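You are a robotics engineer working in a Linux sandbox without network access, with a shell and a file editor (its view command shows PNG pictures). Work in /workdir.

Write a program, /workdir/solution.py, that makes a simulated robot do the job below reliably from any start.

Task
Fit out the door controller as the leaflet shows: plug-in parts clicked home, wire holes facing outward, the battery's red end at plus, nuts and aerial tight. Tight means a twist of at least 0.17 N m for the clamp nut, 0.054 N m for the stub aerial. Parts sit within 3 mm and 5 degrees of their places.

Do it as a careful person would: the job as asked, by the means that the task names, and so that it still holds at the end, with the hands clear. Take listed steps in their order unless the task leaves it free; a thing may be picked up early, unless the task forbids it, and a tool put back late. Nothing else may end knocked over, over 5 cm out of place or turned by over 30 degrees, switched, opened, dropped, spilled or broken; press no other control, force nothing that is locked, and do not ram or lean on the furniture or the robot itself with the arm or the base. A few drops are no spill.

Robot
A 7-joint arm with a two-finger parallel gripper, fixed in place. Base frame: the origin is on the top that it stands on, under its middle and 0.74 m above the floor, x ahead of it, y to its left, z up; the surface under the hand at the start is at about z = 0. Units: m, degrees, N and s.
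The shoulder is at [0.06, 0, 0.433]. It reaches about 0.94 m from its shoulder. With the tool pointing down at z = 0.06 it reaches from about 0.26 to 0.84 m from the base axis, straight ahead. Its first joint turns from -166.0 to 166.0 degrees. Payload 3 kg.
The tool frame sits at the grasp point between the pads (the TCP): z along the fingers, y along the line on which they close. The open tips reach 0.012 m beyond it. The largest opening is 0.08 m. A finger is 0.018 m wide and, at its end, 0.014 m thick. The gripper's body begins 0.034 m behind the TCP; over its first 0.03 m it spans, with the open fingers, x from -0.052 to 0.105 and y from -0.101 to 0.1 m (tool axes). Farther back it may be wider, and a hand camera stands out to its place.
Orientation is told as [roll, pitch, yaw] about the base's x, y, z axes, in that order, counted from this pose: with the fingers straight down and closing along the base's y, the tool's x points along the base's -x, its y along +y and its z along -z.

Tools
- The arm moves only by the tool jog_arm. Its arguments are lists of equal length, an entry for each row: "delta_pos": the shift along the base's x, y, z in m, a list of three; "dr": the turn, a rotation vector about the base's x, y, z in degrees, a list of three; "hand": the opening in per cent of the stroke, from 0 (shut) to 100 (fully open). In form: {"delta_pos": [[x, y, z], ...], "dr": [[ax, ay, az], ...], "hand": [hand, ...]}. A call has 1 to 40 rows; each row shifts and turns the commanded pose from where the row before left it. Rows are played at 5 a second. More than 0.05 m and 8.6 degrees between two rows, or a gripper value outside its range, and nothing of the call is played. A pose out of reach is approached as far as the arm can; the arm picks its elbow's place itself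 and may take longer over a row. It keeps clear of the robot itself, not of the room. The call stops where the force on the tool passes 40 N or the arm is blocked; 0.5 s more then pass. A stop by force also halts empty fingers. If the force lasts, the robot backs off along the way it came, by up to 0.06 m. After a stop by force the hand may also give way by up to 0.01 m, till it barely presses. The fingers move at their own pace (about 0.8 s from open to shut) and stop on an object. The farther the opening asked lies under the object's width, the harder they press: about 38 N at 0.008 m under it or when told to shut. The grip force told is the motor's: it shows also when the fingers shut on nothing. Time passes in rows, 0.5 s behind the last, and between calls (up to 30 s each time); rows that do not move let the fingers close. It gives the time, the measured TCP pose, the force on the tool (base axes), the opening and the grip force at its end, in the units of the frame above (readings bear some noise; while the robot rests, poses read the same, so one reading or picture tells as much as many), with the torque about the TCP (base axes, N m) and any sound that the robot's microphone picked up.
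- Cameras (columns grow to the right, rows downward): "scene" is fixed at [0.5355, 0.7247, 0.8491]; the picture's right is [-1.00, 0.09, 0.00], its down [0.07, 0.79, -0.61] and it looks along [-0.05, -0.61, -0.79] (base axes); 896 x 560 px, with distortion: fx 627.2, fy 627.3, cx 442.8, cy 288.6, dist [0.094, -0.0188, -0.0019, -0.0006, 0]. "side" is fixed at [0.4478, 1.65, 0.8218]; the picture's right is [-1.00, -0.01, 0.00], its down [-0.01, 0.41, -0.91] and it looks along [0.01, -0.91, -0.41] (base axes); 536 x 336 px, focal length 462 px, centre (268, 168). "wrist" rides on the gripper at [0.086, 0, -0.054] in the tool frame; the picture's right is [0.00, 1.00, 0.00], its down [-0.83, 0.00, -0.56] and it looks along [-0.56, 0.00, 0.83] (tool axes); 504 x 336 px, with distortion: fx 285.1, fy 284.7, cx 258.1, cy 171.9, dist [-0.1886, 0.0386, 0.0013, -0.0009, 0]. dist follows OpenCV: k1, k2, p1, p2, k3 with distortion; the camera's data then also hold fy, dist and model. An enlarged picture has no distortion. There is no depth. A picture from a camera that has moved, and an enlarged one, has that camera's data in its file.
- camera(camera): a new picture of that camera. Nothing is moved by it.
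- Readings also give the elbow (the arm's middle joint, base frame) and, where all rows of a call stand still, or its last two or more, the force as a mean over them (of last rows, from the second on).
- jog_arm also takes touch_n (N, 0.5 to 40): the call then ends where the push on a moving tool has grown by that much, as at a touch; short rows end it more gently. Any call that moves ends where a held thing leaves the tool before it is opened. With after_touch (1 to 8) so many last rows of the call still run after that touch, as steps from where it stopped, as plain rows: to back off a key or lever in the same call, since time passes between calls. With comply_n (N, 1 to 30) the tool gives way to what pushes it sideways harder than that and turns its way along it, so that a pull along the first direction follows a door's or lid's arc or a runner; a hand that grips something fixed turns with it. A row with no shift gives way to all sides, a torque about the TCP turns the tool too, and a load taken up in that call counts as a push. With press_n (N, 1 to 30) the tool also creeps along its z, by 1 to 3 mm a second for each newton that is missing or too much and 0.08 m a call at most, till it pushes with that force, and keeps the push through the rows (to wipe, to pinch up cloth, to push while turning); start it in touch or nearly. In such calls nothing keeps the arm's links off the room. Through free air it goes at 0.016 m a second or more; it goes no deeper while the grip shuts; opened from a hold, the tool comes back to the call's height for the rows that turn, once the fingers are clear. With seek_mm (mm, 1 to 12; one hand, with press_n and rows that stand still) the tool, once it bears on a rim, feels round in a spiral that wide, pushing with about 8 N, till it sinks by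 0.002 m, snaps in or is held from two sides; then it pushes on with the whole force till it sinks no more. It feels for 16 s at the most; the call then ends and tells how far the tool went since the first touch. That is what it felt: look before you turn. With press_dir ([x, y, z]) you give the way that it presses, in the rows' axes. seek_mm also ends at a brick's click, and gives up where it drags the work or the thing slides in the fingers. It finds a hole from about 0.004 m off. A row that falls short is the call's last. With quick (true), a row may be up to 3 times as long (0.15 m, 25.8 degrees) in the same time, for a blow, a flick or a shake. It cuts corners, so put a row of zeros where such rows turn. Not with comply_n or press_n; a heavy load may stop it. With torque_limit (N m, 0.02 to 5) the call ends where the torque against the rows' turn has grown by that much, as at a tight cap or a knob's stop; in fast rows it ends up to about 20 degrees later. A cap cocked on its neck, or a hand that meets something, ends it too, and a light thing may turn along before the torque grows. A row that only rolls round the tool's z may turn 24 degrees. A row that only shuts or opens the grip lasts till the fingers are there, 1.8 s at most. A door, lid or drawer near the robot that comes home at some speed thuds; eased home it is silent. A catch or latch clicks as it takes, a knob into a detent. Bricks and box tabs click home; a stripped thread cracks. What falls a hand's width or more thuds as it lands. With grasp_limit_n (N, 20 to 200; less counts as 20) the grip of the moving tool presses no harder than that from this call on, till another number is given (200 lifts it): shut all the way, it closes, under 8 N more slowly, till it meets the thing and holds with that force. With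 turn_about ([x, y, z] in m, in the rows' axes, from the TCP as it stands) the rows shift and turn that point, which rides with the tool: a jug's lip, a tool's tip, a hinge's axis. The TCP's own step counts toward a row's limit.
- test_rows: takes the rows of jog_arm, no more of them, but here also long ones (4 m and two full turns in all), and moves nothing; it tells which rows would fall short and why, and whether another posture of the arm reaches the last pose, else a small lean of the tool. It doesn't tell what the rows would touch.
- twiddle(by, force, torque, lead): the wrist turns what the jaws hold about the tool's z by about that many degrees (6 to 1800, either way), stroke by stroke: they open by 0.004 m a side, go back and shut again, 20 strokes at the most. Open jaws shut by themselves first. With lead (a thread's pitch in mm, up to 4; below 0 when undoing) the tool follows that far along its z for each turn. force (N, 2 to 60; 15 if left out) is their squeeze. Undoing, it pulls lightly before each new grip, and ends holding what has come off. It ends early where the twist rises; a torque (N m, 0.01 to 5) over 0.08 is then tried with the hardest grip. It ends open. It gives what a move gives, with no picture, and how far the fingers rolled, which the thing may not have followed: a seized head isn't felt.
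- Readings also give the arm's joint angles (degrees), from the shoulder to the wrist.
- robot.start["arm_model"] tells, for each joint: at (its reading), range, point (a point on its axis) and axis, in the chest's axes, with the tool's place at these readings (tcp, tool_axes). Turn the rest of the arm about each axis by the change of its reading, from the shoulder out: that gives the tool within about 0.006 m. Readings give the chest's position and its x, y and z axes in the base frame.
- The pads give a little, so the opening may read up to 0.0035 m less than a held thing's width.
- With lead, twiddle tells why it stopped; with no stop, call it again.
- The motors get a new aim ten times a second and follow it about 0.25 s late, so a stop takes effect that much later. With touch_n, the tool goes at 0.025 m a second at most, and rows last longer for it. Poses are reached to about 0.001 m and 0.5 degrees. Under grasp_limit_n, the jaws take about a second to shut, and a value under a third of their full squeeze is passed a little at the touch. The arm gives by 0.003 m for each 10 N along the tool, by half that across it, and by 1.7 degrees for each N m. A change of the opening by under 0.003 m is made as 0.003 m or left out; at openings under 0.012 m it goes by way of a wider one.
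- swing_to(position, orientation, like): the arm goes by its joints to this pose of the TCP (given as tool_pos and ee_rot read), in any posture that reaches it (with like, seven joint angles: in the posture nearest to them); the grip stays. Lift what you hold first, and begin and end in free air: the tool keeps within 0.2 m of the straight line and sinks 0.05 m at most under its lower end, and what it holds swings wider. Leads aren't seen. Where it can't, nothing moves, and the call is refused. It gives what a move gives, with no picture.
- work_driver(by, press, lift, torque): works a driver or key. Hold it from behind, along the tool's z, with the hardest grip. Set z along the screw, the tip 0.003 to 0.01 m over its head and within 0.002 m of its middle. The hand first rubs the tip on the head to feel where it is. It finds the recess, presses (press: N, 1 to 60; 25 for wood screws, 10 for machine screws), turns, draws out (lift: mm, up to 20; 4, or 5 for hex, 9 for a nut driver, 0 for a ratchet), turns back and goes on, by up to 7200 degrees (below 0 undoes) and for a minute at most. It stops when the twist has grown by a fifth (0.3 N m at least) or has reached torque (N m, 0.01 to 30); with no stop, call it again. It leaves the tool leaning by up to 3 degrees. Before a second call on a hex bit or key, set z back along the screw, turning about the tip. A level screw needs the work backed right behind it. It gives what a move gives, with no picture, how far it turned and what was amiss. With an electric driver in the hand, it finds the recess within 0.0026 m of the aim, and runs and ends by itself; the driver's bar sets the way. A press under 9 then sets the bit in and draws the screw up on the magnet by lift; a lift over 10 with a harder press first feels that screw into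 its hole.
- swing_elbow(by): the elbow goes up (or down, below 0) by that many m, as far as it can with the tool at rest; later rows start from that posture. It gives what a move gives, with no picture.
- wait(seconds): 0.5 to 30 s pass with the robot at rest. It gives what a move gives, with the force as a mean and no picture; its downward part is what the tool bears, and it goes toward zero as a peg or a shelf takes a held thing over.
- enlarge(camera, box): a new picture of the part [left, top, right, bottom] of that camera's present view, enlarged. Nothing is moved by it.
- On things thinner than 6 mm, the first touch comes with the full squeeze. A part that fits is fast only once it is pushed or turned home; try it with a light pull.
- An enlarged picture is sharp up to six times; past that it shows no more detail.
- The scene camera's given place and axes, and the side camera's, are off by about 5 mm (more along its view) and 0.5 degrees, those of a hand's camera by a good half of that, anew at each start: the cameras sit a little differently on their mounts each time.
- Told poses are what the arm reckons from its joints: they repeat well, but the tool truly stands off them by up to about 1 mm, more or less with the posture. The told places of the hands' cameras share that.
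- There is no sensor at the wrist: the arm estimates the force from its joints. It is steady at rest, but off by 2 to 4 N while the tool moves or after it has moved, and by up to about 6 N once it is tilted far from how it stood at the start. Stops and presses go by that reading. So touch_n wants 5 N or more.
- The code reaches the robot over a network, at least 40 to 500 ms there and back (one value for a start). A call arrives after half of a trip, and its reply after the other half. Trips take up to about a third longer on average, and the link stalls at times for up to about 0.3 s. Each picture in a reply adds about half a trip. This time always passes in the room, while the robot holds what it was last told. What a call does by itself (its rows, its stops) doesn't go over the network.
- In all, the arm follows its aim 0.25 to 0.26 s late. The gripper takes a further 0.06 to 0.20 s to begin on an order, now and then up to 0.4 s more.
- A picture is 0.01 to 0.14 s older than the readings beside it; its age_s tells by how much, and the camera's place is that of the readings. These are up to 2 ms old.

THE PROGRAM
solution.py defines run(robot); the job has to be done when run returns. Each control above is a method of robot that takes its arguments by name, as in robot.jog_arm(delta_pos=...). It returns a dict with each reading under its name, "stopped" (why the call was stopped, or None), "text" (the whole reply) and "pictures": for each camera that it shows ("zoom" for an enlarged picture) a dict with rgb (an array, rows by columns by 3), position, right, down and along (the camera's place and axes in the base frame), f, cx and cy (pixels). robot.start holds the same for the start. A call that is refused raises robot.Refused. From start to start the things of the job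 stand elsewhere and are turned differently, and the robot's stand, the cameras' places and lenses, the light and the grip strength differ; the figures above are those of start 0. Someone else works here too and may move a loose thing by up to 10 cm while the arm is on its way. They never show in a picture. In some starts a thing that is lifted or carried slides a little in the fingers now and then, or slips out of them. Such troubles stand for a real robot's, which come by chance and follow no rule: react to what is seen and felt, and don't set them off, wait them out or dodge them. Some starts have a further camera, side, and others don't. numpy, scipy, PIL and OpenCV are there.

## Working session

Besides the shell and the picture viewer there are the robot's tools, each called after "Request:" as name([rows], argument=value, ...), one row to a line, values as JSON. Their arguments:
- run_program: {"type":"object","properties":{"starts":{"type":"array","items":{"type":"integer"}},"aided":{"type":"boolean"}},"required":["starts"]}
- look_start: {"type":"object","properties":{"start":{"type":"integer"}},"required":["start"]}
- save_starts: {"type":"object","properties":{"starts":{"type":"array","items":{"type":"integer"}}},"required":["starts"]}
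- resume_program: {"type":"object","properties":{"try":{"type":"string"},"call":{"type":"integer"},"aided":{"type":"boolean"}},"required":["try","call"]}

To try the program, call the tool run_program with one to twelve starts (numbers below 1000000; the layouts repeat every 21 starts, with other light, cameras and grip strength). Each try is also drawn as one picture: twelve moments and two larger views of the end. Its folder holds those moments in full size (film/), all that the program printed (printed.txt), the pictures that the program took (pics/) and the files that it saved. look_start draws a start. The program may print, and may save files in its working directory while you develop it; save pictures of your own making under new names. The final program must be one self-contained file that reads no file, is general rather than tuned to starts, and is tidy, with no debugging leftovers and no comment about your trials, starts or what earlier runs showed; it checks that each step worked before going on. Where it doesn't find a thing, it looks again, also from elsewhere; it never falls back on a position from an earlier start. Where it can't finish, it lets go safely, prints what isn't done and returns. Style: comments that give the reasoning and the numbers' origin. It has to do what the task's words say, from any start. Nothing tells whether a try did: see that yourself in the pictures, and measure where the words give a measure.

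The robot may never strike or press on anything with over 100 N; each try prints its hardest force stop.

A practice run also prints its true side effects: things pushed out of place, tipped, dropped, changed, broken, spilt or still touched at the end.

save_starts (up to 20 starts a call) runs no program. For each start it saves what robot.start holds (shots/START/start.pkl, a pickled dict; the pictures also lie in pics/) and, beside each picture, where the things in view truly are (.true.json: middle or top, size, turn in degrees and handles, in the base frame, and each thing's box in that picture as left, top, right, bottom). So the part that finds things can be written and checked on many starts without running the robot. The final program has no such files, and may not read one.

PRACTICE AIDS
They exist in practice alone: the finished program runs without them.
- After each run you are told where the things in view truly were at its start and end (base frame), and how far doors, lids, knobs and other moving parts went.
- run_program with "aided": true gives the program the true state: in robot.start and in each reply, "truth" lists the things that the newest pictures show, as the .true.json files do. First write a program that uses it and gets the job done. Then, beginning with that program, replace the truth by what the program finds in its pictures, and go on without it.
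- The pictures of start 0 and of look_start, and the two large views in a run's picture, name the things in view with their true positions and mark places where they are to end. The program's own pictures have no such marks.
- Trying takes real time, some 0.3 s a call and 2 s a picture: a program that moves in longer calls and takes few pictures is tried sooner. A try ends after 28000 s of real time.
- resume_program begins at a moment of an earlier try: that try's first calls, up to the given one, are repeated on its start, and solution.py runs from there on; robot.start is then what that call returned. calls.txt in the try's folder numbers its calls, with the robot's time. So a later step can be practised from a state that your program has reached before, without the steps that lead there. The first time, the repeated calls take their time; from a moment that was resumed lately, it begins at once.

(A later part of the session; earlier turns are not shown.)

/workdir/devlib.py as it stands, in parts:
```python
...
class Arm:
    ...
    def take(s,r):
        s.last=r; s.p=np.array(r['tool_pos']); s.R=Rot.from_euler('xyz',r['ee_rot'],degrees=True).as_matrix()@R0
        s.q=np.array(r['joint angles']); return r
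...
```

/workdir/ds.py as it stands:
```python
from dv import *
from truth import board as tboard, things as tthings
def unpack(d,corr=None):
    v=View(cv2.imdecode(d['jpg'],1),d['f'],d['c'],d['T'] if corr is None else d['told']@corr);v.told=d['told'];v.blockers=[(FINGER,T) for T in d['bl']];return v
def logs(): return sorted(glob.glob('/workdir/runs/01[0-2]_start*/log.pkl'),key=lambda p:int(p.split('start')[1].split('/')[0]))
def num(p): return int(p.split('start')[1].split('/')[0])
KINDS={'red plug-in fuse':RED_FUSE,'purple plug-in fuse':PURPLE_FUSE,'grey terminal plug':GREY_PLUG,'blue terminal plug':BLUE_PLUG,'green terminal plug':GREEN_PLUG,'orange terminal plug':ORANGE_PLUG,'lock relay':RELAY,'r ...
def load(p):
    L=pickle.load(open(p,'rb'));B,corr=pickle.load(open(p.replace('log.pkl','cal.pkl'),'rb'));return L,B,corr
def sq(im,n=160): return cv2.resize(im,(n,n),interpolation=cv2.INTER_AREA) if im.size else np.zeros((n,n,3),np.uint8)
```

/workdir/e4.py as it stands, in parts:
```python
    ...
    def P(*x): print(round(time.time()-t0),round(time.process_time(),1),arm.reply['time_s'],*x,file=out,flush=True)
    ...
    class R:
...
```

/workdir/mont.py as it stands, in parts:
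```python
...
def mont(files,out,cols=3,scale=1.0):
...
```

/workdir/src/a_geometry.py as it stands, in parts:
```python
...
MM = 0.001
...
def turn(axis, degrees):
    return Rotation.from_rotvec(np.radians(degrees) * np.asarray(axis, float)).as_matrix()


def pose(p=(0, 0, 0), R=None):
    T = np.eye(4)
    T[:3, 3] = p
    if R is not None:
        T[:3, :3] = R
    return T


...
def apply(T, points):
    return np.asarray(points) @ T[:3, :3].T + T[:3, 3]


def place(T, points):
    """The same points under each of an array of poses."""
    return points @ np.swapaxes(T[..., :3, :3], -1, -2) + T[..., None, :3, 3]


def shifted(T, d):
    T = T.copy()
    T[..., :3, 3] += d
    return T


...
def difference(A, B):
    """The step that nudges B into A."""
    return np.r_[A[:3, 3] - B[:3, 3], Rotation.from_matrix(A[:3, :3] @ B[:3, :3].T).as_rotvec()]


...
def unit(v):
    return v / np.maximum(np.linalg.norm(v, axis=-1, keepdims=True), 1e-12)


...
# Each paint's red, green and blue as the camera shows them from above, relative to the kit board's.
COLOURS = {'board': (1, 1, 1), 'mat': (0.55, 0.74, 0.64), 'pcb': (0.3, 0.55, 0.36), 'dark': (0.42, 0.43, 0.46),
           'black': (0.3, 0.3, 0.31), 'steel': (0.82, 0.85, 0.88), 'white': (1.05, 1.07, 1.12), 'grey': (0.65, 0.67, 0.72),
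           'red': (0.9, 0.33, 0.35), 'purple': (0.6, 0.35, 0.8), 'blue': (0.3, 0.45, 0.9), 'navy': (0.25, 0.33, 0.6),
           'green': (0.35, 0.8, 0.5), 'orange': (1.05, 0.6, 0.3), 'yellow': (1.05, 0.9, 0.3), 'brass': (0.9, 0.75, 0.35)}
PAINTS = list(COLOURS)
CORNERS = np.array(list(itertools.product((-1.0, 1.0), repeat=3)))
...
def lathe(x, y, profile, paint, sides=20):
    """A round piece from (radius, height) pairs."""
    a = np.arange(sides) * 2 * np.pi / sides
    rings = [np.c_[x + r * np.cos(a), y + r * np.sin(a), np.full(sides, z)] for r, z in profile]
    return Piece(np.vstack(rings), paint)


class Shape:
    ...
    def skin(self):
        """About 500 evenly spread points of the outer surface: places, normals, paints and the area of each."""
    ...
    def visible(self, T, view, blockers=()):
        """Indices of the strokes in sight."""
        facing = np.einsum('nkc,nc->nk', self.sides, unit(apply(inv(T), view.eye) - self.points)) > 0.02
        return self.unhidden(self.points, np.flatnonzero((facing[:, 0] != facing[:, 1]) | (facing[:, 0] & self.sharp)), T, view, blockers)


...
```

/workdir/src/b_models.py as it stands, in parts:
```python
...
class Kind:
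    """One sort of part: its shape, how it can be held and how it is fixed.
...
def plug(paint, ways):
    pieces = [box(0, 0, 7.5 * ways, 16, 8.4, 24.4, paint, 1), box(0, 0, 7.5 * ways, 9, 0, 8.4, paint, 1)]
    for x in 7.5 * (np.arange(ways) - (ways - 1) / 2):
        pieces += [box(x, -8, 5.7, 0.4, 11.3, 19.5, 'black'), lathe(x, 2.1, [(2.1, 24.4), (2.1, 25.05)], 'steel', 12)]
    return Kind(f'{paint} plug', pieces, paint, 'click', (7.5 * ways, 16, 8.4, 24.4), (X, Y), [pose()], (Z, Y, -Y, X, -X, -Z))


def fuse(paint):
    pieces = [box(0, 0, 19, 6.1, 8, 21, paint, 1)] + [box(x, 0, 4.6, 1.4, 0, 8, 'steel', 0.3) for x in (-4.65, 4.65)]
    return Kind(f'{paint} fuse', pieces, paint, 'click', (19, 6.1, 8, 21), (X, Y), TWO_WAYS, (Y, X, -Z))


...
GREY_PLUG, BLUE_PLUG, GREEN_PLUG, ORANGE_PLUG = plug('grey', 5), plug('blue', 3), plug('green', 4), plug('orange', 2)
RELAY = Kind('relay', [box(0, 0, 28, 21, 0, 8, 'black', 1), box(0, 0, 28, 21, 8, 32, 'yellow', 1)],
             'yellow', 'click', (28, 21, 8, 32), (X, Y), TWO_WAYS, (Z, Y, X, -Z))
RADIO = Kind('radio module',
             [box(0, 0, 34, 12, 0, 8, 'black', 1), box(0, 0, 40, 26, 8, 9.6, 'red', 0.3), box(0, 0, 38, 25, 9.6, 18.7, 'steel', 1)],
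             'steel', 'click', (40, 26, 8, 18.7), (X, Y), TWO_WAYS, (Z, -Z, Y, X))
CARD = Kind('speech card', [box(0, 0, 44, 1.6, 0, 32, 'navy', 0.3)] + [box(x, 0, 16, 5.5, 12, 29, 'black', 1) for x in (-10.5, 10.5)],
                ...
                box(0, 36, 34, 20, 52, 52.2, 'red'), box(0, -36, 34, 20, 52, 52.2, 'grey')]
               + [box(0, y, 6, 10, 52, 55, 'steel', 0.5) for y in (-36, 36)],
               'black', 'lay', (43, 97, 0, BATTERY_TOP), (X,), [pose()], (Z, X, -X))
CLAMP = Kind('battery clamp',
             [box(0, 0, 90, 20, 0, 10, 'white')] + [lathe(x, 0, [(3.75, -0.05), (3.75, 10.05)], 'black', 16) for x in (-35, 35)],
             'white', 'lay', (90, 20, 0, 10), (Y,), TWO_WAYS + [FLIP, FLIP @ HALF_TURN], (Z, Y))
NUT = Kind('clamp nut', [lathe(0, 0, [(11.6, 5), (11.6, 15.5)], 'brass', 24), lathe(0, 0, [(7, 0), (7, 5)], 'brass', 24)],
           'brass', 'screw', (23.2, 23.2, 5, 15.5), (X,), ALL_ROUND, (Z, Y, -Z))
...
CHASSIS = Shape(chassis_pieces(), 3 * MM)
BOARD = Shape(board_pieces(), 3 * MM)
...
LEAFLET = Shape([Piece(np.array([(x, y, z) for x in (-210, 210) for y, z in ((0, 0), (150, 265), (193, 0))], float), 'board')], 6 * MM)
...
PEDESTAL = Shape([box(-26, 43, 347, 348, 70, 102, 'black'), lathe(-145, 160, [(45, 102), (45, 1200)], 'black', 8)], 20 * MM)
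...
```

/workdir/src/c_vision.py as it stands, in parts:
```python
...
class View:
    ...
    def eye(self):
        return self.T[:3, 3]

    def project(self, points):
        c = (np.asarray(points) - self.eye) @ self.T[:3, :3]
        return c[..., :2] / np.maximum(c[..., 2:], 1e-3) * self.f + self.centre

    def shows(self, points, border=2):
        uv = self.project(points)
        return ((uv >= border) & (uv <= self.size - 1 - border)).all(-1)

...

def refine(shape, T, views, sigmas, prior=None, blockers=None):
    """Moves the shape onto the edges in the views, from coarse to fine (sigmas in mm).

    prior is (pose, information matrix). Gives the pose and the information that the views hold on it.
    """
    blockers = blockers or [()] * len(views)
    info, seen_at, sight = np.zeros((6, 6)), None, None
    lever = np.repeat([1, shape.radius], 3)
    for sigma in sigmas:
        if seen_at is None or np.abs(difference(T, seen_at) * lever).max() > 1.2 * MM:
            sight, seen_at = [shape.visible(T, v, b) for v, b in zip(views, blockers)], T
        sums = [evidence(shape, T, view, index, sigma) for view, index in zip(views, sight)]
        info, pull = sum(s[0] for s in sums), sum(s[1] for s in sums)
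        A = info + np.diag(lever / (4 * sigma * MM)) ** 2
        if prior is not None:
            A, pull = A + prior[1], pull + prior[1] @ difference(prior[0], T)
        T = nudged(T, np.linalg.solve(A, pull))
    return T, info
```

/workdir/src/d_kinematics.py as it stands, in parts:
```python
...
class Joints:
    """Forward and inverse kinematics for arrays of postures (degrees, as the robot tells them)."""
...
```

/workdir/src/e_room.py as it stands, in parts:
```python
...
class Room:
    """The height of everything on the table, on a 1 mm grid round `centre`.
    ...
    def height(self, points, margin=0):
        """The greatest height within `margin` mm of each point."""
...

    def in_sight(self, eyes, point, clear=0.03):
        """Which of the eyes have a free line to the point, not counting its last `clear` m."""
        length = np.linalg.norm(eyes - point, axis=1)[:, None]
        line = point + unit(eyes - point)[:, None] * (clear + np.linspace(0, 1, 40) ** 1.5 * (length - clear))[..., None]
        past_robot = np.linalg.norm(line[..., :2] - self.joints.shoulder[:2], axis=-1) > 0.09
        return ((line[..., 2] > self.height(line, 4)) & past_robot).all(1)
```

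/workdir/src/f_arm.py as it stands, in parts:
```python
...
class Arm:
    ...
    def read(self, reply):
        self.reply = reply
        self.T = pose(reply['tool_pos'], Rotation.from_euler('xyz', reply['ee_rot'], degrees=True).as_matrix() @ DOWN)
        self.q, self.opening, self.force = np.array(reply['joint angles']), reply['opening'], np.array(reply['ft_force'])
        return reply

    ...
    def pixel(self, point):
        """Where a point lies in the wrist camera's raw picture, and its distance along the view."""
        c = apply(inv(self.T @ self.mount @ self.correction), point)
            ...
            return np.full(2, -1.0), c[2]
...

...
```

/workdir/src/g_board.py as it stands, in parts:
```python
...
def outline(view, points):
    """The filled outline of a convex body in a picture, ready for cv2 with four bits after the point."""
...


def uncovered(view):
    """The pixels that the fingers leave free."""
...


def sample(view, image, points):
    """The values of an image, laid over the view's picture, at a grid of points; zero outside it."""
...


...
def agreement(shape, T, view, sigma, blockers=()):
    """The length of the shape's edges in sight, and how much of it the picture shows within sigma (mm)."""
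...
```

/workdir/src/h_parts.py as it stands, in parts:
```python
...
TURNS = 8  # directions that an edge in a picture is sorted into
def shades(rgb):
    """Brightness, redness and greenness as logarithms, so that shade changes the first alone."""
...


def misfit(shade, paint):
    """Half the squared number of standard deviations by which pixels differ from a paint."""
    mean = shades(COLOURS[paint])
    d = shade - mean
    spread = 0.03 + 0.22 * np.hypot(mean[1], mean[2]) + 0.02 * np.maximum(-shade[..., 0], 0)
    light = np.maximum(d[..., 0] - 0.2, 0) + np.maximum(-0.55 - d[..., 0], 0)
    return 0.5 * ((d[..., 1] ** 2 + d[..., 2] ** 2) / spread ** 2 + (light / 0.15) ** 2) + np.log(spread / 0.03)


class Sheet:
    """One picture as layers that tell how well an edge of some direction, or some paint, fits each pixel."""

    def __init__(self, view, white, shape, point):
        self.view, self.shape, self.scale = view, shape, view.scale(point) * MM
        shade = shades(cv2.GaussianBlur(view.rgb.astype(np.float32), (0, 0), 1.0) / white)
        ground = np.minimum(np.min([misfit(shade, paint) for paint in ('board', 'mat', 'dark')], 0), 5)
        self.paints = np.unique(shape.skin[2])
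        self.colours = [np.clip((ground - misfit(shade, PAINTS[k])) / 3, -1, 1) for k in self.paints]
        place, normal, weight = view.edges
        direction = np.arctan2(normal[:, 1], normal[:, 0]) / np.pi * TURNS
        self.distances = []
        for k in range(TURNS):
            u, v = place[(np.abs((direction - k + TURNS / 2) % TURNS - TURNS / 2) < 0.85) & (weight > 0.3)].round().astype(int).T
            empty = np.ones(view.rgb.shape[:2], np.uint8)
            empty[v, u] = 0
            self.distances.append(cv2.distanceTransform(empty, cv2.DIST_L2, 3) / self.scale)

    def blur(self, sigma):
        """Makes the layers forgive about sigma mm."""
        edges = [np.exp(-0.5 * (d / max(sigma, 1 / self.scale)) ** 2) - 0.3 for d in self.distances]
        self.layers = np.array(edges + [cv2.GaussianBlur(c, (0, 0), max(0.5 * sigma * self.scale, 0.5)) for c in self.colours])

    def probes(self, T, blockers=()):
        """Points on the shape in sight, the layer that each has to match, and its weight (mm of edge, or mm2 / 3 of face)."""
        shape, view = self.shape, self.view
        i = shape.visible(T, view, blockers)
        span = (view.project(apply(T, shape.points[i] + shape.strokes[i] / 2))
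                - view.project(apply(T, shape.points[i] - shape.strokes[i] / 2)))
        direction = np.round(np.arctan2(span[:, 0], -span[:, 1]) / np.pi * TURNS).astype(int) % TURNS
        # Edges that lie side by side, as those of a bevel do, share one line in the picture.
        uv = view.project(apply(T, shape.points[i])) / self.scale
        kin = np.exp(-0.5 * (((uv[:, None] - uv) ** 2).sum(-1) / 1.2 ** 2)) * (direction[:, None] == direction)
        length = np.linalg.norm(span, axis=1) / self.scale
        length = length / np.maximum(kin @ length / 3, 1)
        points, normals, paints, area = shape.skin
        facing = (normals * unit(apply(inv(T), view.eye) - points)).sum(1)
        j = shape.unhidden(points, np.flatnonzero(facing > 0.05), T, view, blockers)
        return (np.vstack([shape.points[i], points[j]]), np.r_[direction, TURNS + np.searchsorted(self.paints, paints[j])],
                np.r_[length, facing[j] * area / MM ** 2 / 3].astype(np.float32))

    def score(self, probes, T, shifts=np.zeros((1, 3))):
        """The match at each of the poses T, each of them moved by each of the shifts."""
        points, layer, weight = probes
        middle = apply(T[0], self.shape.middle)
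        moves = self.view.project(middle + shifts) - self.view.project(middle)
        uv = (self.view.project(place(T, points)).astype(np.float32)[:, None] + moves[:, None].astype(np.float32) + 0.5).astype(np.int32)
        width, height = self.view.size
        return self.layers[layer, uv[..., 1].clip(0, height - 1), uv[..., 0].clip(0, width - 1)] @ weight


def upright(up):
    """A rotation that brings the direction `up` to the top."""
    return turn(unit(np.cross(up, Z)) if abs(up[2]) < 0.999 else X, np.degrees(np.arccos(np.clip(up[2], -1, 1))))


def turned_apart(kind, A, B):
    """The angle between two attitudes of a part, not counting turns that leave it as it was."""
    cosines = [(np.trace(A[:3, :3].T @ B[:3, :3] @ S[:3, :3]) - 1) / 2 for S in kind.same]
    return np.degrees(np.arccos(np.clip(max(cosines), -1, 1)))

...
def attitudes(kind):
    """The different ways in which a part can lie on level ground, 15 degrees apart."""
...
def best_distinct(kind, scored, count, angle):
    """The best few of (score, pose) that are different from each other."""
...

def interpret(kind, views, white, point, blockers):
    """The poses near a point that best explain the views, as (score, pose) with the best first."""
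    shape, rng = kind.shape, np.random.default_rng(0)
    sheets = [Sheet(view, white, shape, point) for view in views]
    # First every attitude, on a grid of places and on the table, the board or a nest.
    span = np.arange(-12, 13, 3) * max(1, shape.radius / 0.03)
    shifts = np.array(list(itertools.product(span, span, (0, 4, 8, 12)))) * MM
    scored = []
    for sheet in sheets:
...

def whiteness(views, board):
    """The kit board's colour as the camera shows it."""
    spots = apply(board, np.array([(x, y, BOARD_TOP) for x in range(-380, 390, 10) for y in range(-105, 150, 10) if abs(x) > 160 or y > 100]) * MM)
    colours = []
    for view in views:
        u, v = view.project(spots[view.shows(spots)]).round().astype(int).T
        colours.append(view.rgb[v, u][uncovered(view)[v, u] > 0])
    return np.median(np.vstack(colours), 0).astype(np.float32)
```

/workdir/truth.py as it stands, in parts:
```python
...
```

View /workdir/v/f8.png

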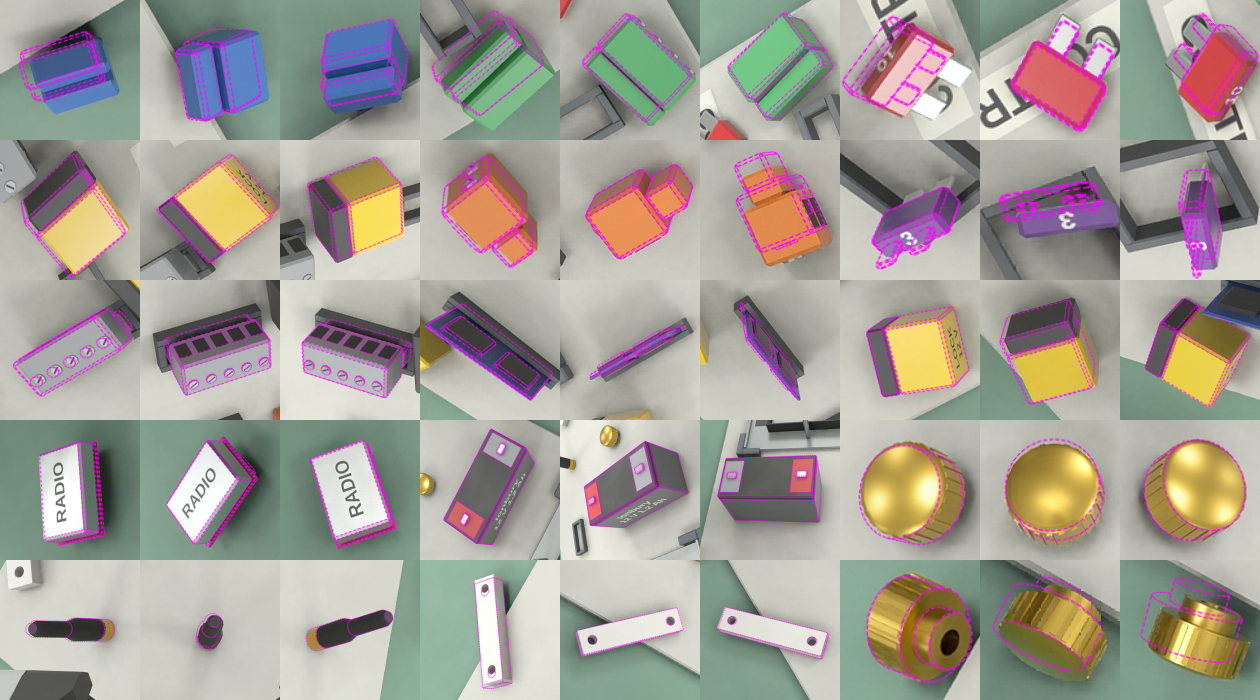

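```bash
cd /workdir && python3 - <<'E'
p='src/a_geometry.py';s=open(p).read()
a=s.index("COLOURS = {");b=s.index("PAINTS = ")
s=s[:a]+"""COLOURS = {'board': (1, 1, 1), 'mat': (0.53, 0.71, 0.63), 'pcb': (0.3, 0.55, 0.36), 'dark': (0.42, 0.43, 0.47),
           'black': (0.29, 0.29, 0.3), 'steel': (0.82, 0.85, 0.88), 'tin': (1.08, 1.1, 1.17), 'white': (1.2, 1.2, 1.23),
           'grey': (0.76, 0.78, 0.84), 'red': (0.97, 0.33, 0.35), 'purple': (0.57, 0.4, 0.8), 'blue': (0.37, 0.56, 1.05),
           'navy': (0.28, 0.36, 0.65), 'green': (0.42, 0.88, 0.54), 'orange': (1.19, 0.63, 0.34), 'yellow': (1.2, 1.0, 0.3),
           'brass': (0.93, 0.73, 0.25)}
"""+s[b:]
open(p,'w').write(s)
p='src/b_models.py';s=open(p).read()
s=s.replace("(2.1, 25.05)], 'steel', 12)","(2.1, 25.05)], 'tin', 12)").replace("0, 8, 'steel', 0.3)","0, 8, 'tin', 0.3)").replace("9.6, 18.7, 'steel', 1)],\n             'steel'","9.6, 18.7, 'tin', 1)],\n             'tin'").replace("52, 55, 'steel', 0.5)","52, 55, 'tin', 0.5)")
s=s.replace("TWO_WAYS, (Y, X, -Z))","TWO_WAYS, (Z, Y, X, -Z))")
s=s.replace("NUT = Kind('clamp nut', [lathe(0, 0, [(11.6, 5), (11.6, 15.5)], 'brass', 24), lathe(0, 0, [(7, 0), (7, 5)], 'brass', 24)],",
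"NUT = Kind('clamp nut', [lathe(0, 0, [(11.6, 5), (11.6, 15.5)], 'brass', 24), lathe(0, 0, [(7, 0), (7, 5)], 'brass', 24),\n                         lathe(0, 0, [(3.2, -0.05), (3.2, 0)], 'black', 16)],")
open(p,'w').write(s)
p='src/e_room.py';s=open(p).read()
a=s.index("    def in_sight(")
s=s[:a]+'''    def in_sight(self, eyes, points, clear=0.03):
        """Which eyes have a free line to which points (the two broadcast), not counting its last `clear` m."""
        way = eyes - points
        along = clear + np.linspace(0, 1, 30) ** 1.7 * (np.linalg.norm(way, axis=-1, keepdims=True) - clear)
        line = points[..., None, :] + unit(way)[..., None, :] * along[..., None]
        past_robot = np.linalg.norm(line[..., :2] - self.joints.shoulder[:2], axis=-1) > 0.09
        return ((line[..., 2] > self.height(line, 4)) & past_robot).all(-1)
'''
open(p,'w').write(s)
p='src/h_parts.py';s=open(p).read()
a=s.index("class Sheet:");b=s.index("        place, normal, weight = view.edges")
s=s[:a]+'''def backdrop(view, white, things, margin):
    """A picture's shades, and how badly each pixel fits the mat and the known things that lie within `margin` pixels of it."""
    shade = shades(cv2.GaussianBlur(view.rgb.astype(np.float32), (0, 0), 1.0) / white)
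    masks = {}
    for shape, T in things:
        centres = apply(T, shape.centres)
        reach = shape.radii * view.f / np.maximum((centres - view.eye) @ view.T[:3, 2] - shape.radii, 1e-3)
        for k in np.flatnonzero((np.abs(view.project(centres) - view.size / 2) < view.size / 2 + 2 * reach[:, None]).all(1)):
            piece = shape.pieces[k]
            mask = masks.setdefault(piece.paint, np.zeros(shade.shape[:2], np.uint8))
            cv2.fillConvexPoly(mask, outline(view, apply(T, piece.corners)), 1, shift=4)
    # Whatever fits nothing that is known, such as cloth or print, counts as three standard deviations off.
    ground = np.minimum(misfit(shade, 'mat'), 5)
    for paint, mask in masks.items():
        near = cv2.dilate(mask, np.ones((2 * int(margin) + 1,) * 2, np.uint8)) > 0
        ground[near] = np.minimum(ground[near], misfit(shade[near], paint))
    return shade, ground


def likeness(shade, ground, paint):
    """From -1 to 1, how much better a paint explains each pixel than what is known to be there."""
    return np.clip((ground - misfit(shade, paint)) / 3, -1, 1).astype(np.float32)


class Sheet:
    """One picture as layers that tell how well an edge of some direction, or some paint, fits each pixel."""

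    def __init__(self, view, white, things, shape, point):
        self.view, self.shape, self.scale = view, shape, view.scale(point) * MM
        shade, ground = backdrop(view, white, things, 1.5 * self.scale)
        self.paints = np.unique(shape.skin[2])
        self.colours = [likeness(shade, ground, PAINTS[k]) for k in self.paints]
'''+s[b:]
s=s.replace("""        self.layers = np.array(edges + [cv2.GaussianBlur(c, (0, 0), max(0.5 * sigma * self.scale, 0.5)) for c in self.colours])
""","""        colours = [cv2.GaussianBlur(c, (0, 0), max(0.5 * sigma * self.scale, 0.5)) for c in self.colours]
        self.layers = np.array(edges + colours, np.float32).ravel()
""")
a=s.index("        uv = view.project(apply(T, shape.points[i])) / self.scale");b=s.index("        points, normals, paints, area")
s=s[:a]+'''        length = np.linalg.norm(span, axis=1) / self.scale
        key = np.c_[view.project(apply(T, shape.points[i])) / self.scale, 9 * direction]
        a, b = cKDTree(key).query_pairs(3.0, output_type='ndarray').T
        kin = np.exp(-0.5 * ((key[a] - key[b]) ** 2).sum(1) / 1.2 ** 2)
        crowd = length + np.bincount(np.r_[a, b], np.r_[kin * length[b], kin * length[a]], len(i))
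        length = length / np.maximum(crowd / 3, 1)
'''+s[b:]
a=s.index("        moves = self.view.project(middle + shifts)");b=s.index("def upright(")
s=s[:a]+'''        width, height = self.view.size
        moves = (self.view.project(middle + shifts) - self.view.project(middle)).round().astype(int) @ [1, width]
        cells = (self.view.project(place(T, points)) + 0.5).astype(int) @ [1, width] + layer * width * height
        return self.layers.take(cells[:, None] + moves[:, None], mode='clip') @ weight

    def shares(self, probes, T):
        """The share of the shape's edges in sight that the picture shows, and the mean likeness of its faces."""
        points, layer, weight = probes
        sums = [self.score((points, layer, weight * part / max((weight * part).sum(), 1e-6)), T[None])[0, 0] for part in (layer < TURNS, layer >= TURNS)]
        return np.add(sums, [0.3, 0])


'''+s[b:]
a=s.index("def interpret(");b=s.index("def whiteness(")
s=s[:a]+'''def interpret(kind, views, white, things, seeds, shifts):
    """Tries the poses `seeds`, each moved by each of the shifts, on the views.

    Gives the best pose, its lead in score over the best other one, and its shares of edges and paint found.
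    """
    shape, rng = kind.shape, np.random.default_rng(0)
    sheets = [Sheet(view, white, things, shape, apply(seeds[0], shape.middle)) for view in views]
    scored = []
    for sheet in sheets:
        sheet.blur(2.0)
    for T in seeds:
        scores = sum(sheet.score([p[::2] for p in sheet.probes(T)], T[None], shifts)[0] for sheet in sheets)
        scored.append((scores.max(), shifted(T, shifts[scores.argmax()])))
    # The best of them are shaken about, which also finds a part that leans on something.
    for sigma, count, angle in ((1.5, 10, 20), (1.0, 7, 12), (0.7, 5, 8)):
        for sheet in sheets:
            sheet.blur(sigma)
        seeds, scored = best_distinct(kind, scored, count, angle), []
        for _, T in seeds:
            probes = [sheet.probes(T) for sheet in sheets]
            for size in (5, 3, 2):
                turns = Rotation.from_rotvec(rng.normal(size=(60, 3)) * np.radians(size * sigma)).as_matrix()
                tries = np.tile(T, (61, 1, 1))
                tries[1:, :3, :3] = turns @ T[:3, :3]
                tries[1:, :3, 3] = apply(T, shape.middle) - tries[1:, :3, :3] @ shape.middle + rng.normal(size=(60, 3)) * size * sigma * 0.15 * MM
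                scores = sum(sheet.score(p, tries)[:, 0] for sheet, p in zip(sheets, probes))
                T = tries[scores.argmax()]
            scored.append((scores.max(), T))
    for sheet in sheets:
        sheet.blur(0.4)
    seeds, scored = best_distinct(kind, scored, 4, 8), []
    for _, T in seeds:
        T = refine(shape, T, views, (1, 0.8, 0.6, 0.5, 0.4, 0.3, 0.3, 0.25, 0.25), blockers=things)[0]
        scored.append((sum(sheet.score(sheet.probes(T, things), T[None])[0, 0] for sheet in sheets), T))
    (score, T), *others = best_distinct(kind, scored, 2, 25)
    return T, score - others[0][0] if others else np.inf, np.mean([sheet.shares(sheet.probes(T, things), T) for sheet in sheets], 0)


def lying_near(kind, point, levels, reach=0.015):
    """Seeds and shifts for a part that lies within `reach` of a point, on one of the levels."""
    shape = kind.shape
    seeds = [pose(np.r_[(point - R @ shape.middle)[:2], -(shape.corners @ R[2]).min()], R) for R in attitudes(kind)]
    span = np.linspace(-1, 1, 11) * reach * max(1, shape.radius / 0.03)
    return seeds, np.array(list(itertools.product(span, span, levels)))


'''+s[b:]
s=s.replace("    mean = shades(COLOURS[paint])\n","    mean = shades(COLOURS[paint])\n").replace("np.maximum(-0.55 - d[..., 0], 0)","np.maximum(-0.65 - d[..., 0], 0)")
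open(p,'w').write(s)
p='src/c_vision.py';s=open(p).read()
s=s.replace("prior=None, blockers=None)","prior=None, blockers=())").replace("    blockers = blockers or [()] * len(views)\n","").replace("[shape.visible(T, v, b) for v, b in zip(views, blockers)]","[shape.visible(T, view, blockers) for view in views]")
open(p,'w').write(s)
E
cat > src/i_table.py <<'E'


# ---------------------------------------------------------------- the table from above

CELL = 3 * MM
# The cells of the plan in the board's frame, at about half the height of a part that lies on the table.
CELLS = np.stack([*np.meshgrid(np.arange(-220, 220) * CELL, np.arange(-160, 140) * CELL), np.full((300, 440), 0.012)], -1)


def disc(diameter):
    return cv2.getStructuringElement(cv2.MORPH_ELLIPSE, (int(diameter / CELL) | 1,) * 2)


def sight(view, grid, room):
    """How well a view shows each cell: best from straight above, not at all behind the fingers or something tall."""
    coarse = room.in_sight(view.eye, grid[2::4, 2::4]).astype(np.uint8)
    free = cv2.resize(cv2.erode(coarse, None), grid.shape[1::-1], interpolation=cv2.INTER_NEAREST)
    return (unit(view.eye - grid)[..., 2] ** 4 * free * sample(view, uncovered(view), grid) * view.shows(grid, 4)).astype(np.float32)


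def table_and_clutter(views, white, board, room):
    """The cells of the table top, and the height of loose cloth and other big coloured things on each cell."""
    grid = apply(board, CELLS * [1, 1, 0])
    weight, mat, plain = np.full(grid.shape[:2], 1e-9), 0, 0
    for view in views:
        share = sight(view, grid, room)
        shade = shades(sample(view, cv2.GaussianBlur(view.rgb, (0, 0), 1.5), grid) / white)
        green = (misfit(shade, 'mat') < 2.5) & (shade[..., 2] > 0.06)
        weight, mat, plain = weight + share, mat + share * green, plain + share * (green | (np.hypot(shade[..., 1], shade[..., 2]) < 0.16))
    mat = cv2.morphologyEx((mat > 0.5 * weight).astype(np.uint8), cv2.MORPH_OPEN, disc(0.03))
    table = cv2.fillConvexPoly(np.zeros_like(mat), cv2.convexHull(cv2.findNonZero(mat)), 1)
    # No part is wide enough to hold a disc of 45 mm; the circuit board is green but known.
    coloured = (plain < 0.15 * weight) & (weight > 1e-6) & (room.height(grid, 8) < 0.015)
    heap = cv2.morphologyEx(cv2.morphologyEx(coloured.astype(np.uint8), cv2.MORPH_CLOSE, disc(0.01)), cv2.MORPH_OPEN, disc(0.045))
    # A heap of cloth is taken to rise twice as fast as it runs in from its rim, to 0.16 m at most.
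    return cv2.erode(table, disc(0.02)) > 0, np.minimum(2 * CELL * cv2.distanceTransform(heap, cv2.DIST_L2, 5), 0.16)


def strange_edges(view, things):
    """An image that marks the edges which none of the known things explains."""
    scale = view.f / view.eye[2] * MM
    known = 1 - uncovered(view)
    for shape, T in things:
        if shape is BOARD:
            for piece in shape.pieces:
                for a, b in view.project(apply(T, piece.edges)).clip(-9000, 9000).astype(int).tolist():
                    cv2.line(known, a, b, 1)
        else:
            cv2.fillConvexPoly(known, outline(view, apply(T, shape.corners)), 1, shift=4)
    u, v = view.edges[0].round().astype(int).T
    image = np.zeros(known.shape, np.float32)
    image[v, u] = view.edges[2] * scale * (cv2.dilate(known, np.ones((2 * int(2 * scale) + 1,) * 2, np.uint8))[v, u] == 0)
    return cv2.GaussianBlur(image, (0, 0), 1.5 * scale)


def traces(kinds, views, white, board, things, room):
    """For each kind, a plan of how much each cell looks like a part of that kind which is not among the known things."""
    grid = apply(board, CELLS)
    grid[..., 2] = np.maximum(grid[..., 2], np.minimum(room.height(grid), 0.03))
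    weight, edges, paints = np.full(grid.shape[:2], 0.02), 0, dict.fromkeys((kind.paint for kind in kinds), 0)
    for view in views:
        share = sight(view, grid, room)
        shade, ground = backdrop(view, white, things, 2.5 * MM * view.f / view.eye[2])
        weight, edges = weight + share, edges + share * sample(view, strange_edges(view, things), grid)
        for paint in paints:
            paints[paint] = paints[paint] + share * sample(view, np.maximum(likeness(shade, ground, paint), 0), grid)
    plans = {}
    for kind in kinds:
        # Grey, white and black parts hardly stand out from the board and its shadows, so their edges have to count too.
        pale = np.hypot(*shades(COLOURS[kind.paint])[1:]) < 0.1
        trace = (paints[kind.paint] + 4 * pale * edges) / weight
        # A spot of the part's size counts, a wide patch such as a cloth does not.
        size = 0.4 * kind.shape.radius / CELL
        plans[kind] = ndimage.gaussian_filter(trace, size) - ndimage.gaussian_filter(trace, 2.5 * size)
    return plans


def find_leaflet(views, board):
    """The leaflet stands behind the board, facing it; its outline in the views tells just where."""
    flat = np.diag(np.array([0.03, 0.03, 1e-4, 1e-3, 1e-3, 0.07]) ** -2.0)
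    fits = []
    for x in (-0.04, 0, 0.04):
        guess = board @ pose((x, 0.19, 0))
        T = refine(LEAFLET, guess, views, (12, 12, 9, 9, 6, 6, 4, 4, 3, 3, 2, 2), (guess, flat))[0]
        fits.append((sum(agreement(LEAFLET, T, view, 2.0)[1] for view in views), x, T))
    return max(fits)[2]
E
cat > t13.py <<'E'
from ds import *
import sys
J=Joints(pickle.load(open('shots/0/start.pkl','rb')));ims=[]
for p in logs():
    if num(p) not in map(int,sys.argv[1:]): continue
    L,B,corr=load(p);V=[unpack(d,corr) for d in L['survey']];W=[unpack(d,corr) for d in L['first'][:3]];white=whiteness(V,B);t0=time.time()
    U=find_leaflet(W,B);lf=[t for t in L['things'] if 'leaflet' in t['name']][0];Ut=pose([*lf['centre'][:2],0],turn(Z,lf['yaw']))@pose([0,-.0965,0])
    things=[(BOARD,B),(CHASSIS,B),(LEAFLET,U),(PEDESTAL,pose())];room=Room(J,B[:3,3],things);t1=time.time()
    table,heap=table_and_clutter(W+V,white,B,room);t2=time.time()
    kinds=list(KINDS.values());P=traces(kinds,V,white,B,things,room);t3=time.time()
    print(num(p),(difference(U,Ut)*[1e3,1e3,1e3,57,57,57]).round(1)[[0,1,5]],round(t1-t0,1),round(t2-t1,1),round(t3-t2,1))
    G=apply(B,CELLS);ok=table&(heap<.03)&(room.height(G)<.09)
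    for kind in kinds:
        m=P[kind]*ok;pk=np.argwhere((m==ndimage.maximum_filter(m,9))&(m>.01));pk=pk[np.argsort(-m[tuple(pk.T)])]
        out=[]
        for t in L['parts']:
            if KINDS[t['name']] is kind:
                d=np.linalg.norm(G[tuple(pk.T)][:,:2]-t['centre'][:2],axis=1)*1e3;r=np.flatnonzero(d<max(25,kind.shape.radius*1e3))
                out.append(f'#{r[0]} {d[r[0]]:.0f}mm {m[tuple(pk[r[0]])]:.2f}' if len(r) else 'MISS')
        print('  ',kind.name,out,m[tuple(pk[:4].T)].round(2))
    im=np.dstack([P[GREY_PLUG]*900,P[CLAMP]*900+table*40,heap*1500]).clip(0,255).astype(np.uint8)[::-1];ims.append(im)
mont(ims,'v/m1.png',3)
E
export OMP_NUM_THREADS=1 OPENBLAS_NUM_THREADS=1; python3 t13.py 0 2 12
```

```text
0 [ 3.8  0.5 -0.6] 0.7 1.8 5.4
   red fuse ['#0 3mm 0.46'] [0.46 0.32 0.32 0.19]
   purple fuse ['#0 3mm 0.50'] [0.5  0.06 0.04 0.02]
   grey plug ['#20 6mm 0.25'] [0.59 0.53 0.36 0.34]
   blue plug ['#0 3mm 0.51'] [0.51 0.09 0.07 0.06]
   green plug ['#0 5mm 0.55'] [0.55 0.06]
   orange plug ['#0 0mm 0.52'] [0.52 0.36 0.34 0.33]
   relay ['#0 4mm 0.54', '#1 6mm 0.46'] [0.54 0.46 0.39 0.38]
   radio module ['#2 6mm 0.36'] [0.58 0.53 0.36 0.35]
   speech card ['#1 13mm 0.13'] [0.34 0.13 0.05 0.03]
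   battery ['#0 10mm 0.28'] [0.28 0.21 0.19 0.18]
   battery clamp ['#1 10mm 0.42'] [0.42 0.42 0.29 0.26]
   clamp nut ['#0 7mm 0.45', '#1 7mm 0.45'] [0.45 0.45 0.4  0.39]
   stub aerial ['#1 21mm 0.31'] [0.33 0.31 0.3  0.29]
2 [-0.7 -1.1 -0.3] 0.5 1.6 4.6
   red fuse ['#3 6mm 0.22'] [0.35 0.34 0.22 0.22]
   purple fuse ['#0 4mm 0.46'] [0.46 0.04 0.04 0.02]
   grey plug ['#9 5mm 0.31'] [0.74 0.59 0.42 0.41]
   blue plug ['#0 2mm 0.56'] [0.56 0.07 0.04 0.02]
   green plug ['#0 4mm 0.56'] [0.56 0.03 0.02 0.02]
   orange plug ['#0 2mm 0.42'] [0.42 0.36 0.36 0.33]
   relay ['#1 3mm 0.46', '#0 3mm 0.50'] [0.5  0.46 0.38 0.37]
   radio module ['#0 5mm 0.77'] [0.77 0.69 0.44 0.43]
   speech card ['#1 11mm 0.13'] [0.35 0.13 0.05 0.02]
   battery ['#0 17mm 0.25'] [0.25 0.16 0.15 0.13]
   battery clamp ['#0 25mm 0.46'] [0.46 0.39 0.36 0.33]
   clamp nut ['#1 6mm 0.43', '#0 4mm 0.44'] [0.44 0.43 0.38 0.36]
   stub aerial ['#1 10mm 0.32'] [0.35 0.32 0.28 0.24]
12 [ 2.1 -2.1  0.1] 0.6 1.3 3.6
   red fuse ['#1 5mm 0.33'] [0.35 0.33 0.26 0.19]
   purple fuse ['#0 1mm 0.44'] [0.44 0.06 0.05 0.05]
   grey plug ['#82 8mm 0.07'] [0.47 0.45 0.44 0.38]
   blue plug ['#0 4mm 0.56'] [0.56 0.12 0.08 0.08]
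   green plug ['#0 5mm 0.56'] [0.56 0.05 0.03 0.02]
   orange plug ['#0 3mm 0.52'] [0.52 0.38 0.35 0.32]
   relay ['#0 1mm 0.53', '#2 11mm 0.33'] [0.53 0.36 0.33 0.33]
   radio module ['#4 18mm 0.40'] [0.51 0.48 0.45 0.4 ]
   speech card ['#1 11mm 0.09'] [0.4  0.09 0.09 0.08]
   battery ['#0 8mm 0.34'] [0.34 0.25 0.2  0.19]
   battery clamp ['#4 36mm 0.24'] [0.55 0.38 0.27 0.24]
   clamp nut ['#0 4mm 0.41', '#3 5mm 0.35'] [0.41 0.38 0.36 0.35]
   stub aerial ['#0 23mm 0.41'] [0.41 0.38 0.35 0.31]
```

View /workdir/v/m1.png

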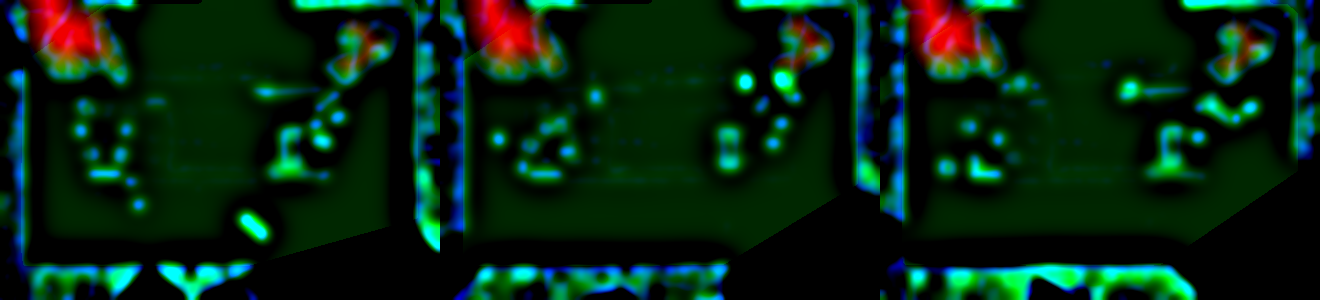

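```bash
cd /workdir && cat > t10.py <<'E'
from ds import *
L,B,corr=load([p for p in logs() if num(p)==1][0]);V=[unpack(d,corr) for d in L['survey']]
xs,ys=np.arange(-420,420,.6),np.arange(175,-135,-.6);G=apply(B,np.stack([*np.meshgrid(xs,ys),np.full((len(ys),len(xs)),8)],-1)*MM)
tot,w=0,1e-9
for v in V:
    s=(unit(v.eye-G)[...,2]**30*sample(v,uncovered(v),G)*v.shows(G,3))[...,None];tot=tot+s*sample(v,v.rgb,G);w=w+s
im=(tot/w).astype(np.uint8)[...,::-1].copy()
for x in range(-400,401,50): cv2.putText(im,str(x),(int((x+420)/.6),10),0,.35,(0,0,255));cv2.line(im,(int((x+420)/.6),im.shape[0]-25),(int((x+420)/.6),im.shape[0]),(0,0,255))
for y in range(-100,151,50): cv2.putText(im,str(y),(0,int((175-y)/.6)),0,.35,(0,0,255));cv2.line(im,(0,int((175-y)/.6)),(28,int((175-y)/.6)),(0,0,255))
cv2.imwrite('v/m1.png',im)
E
python3 t10.py
```

```text
(no output)
```

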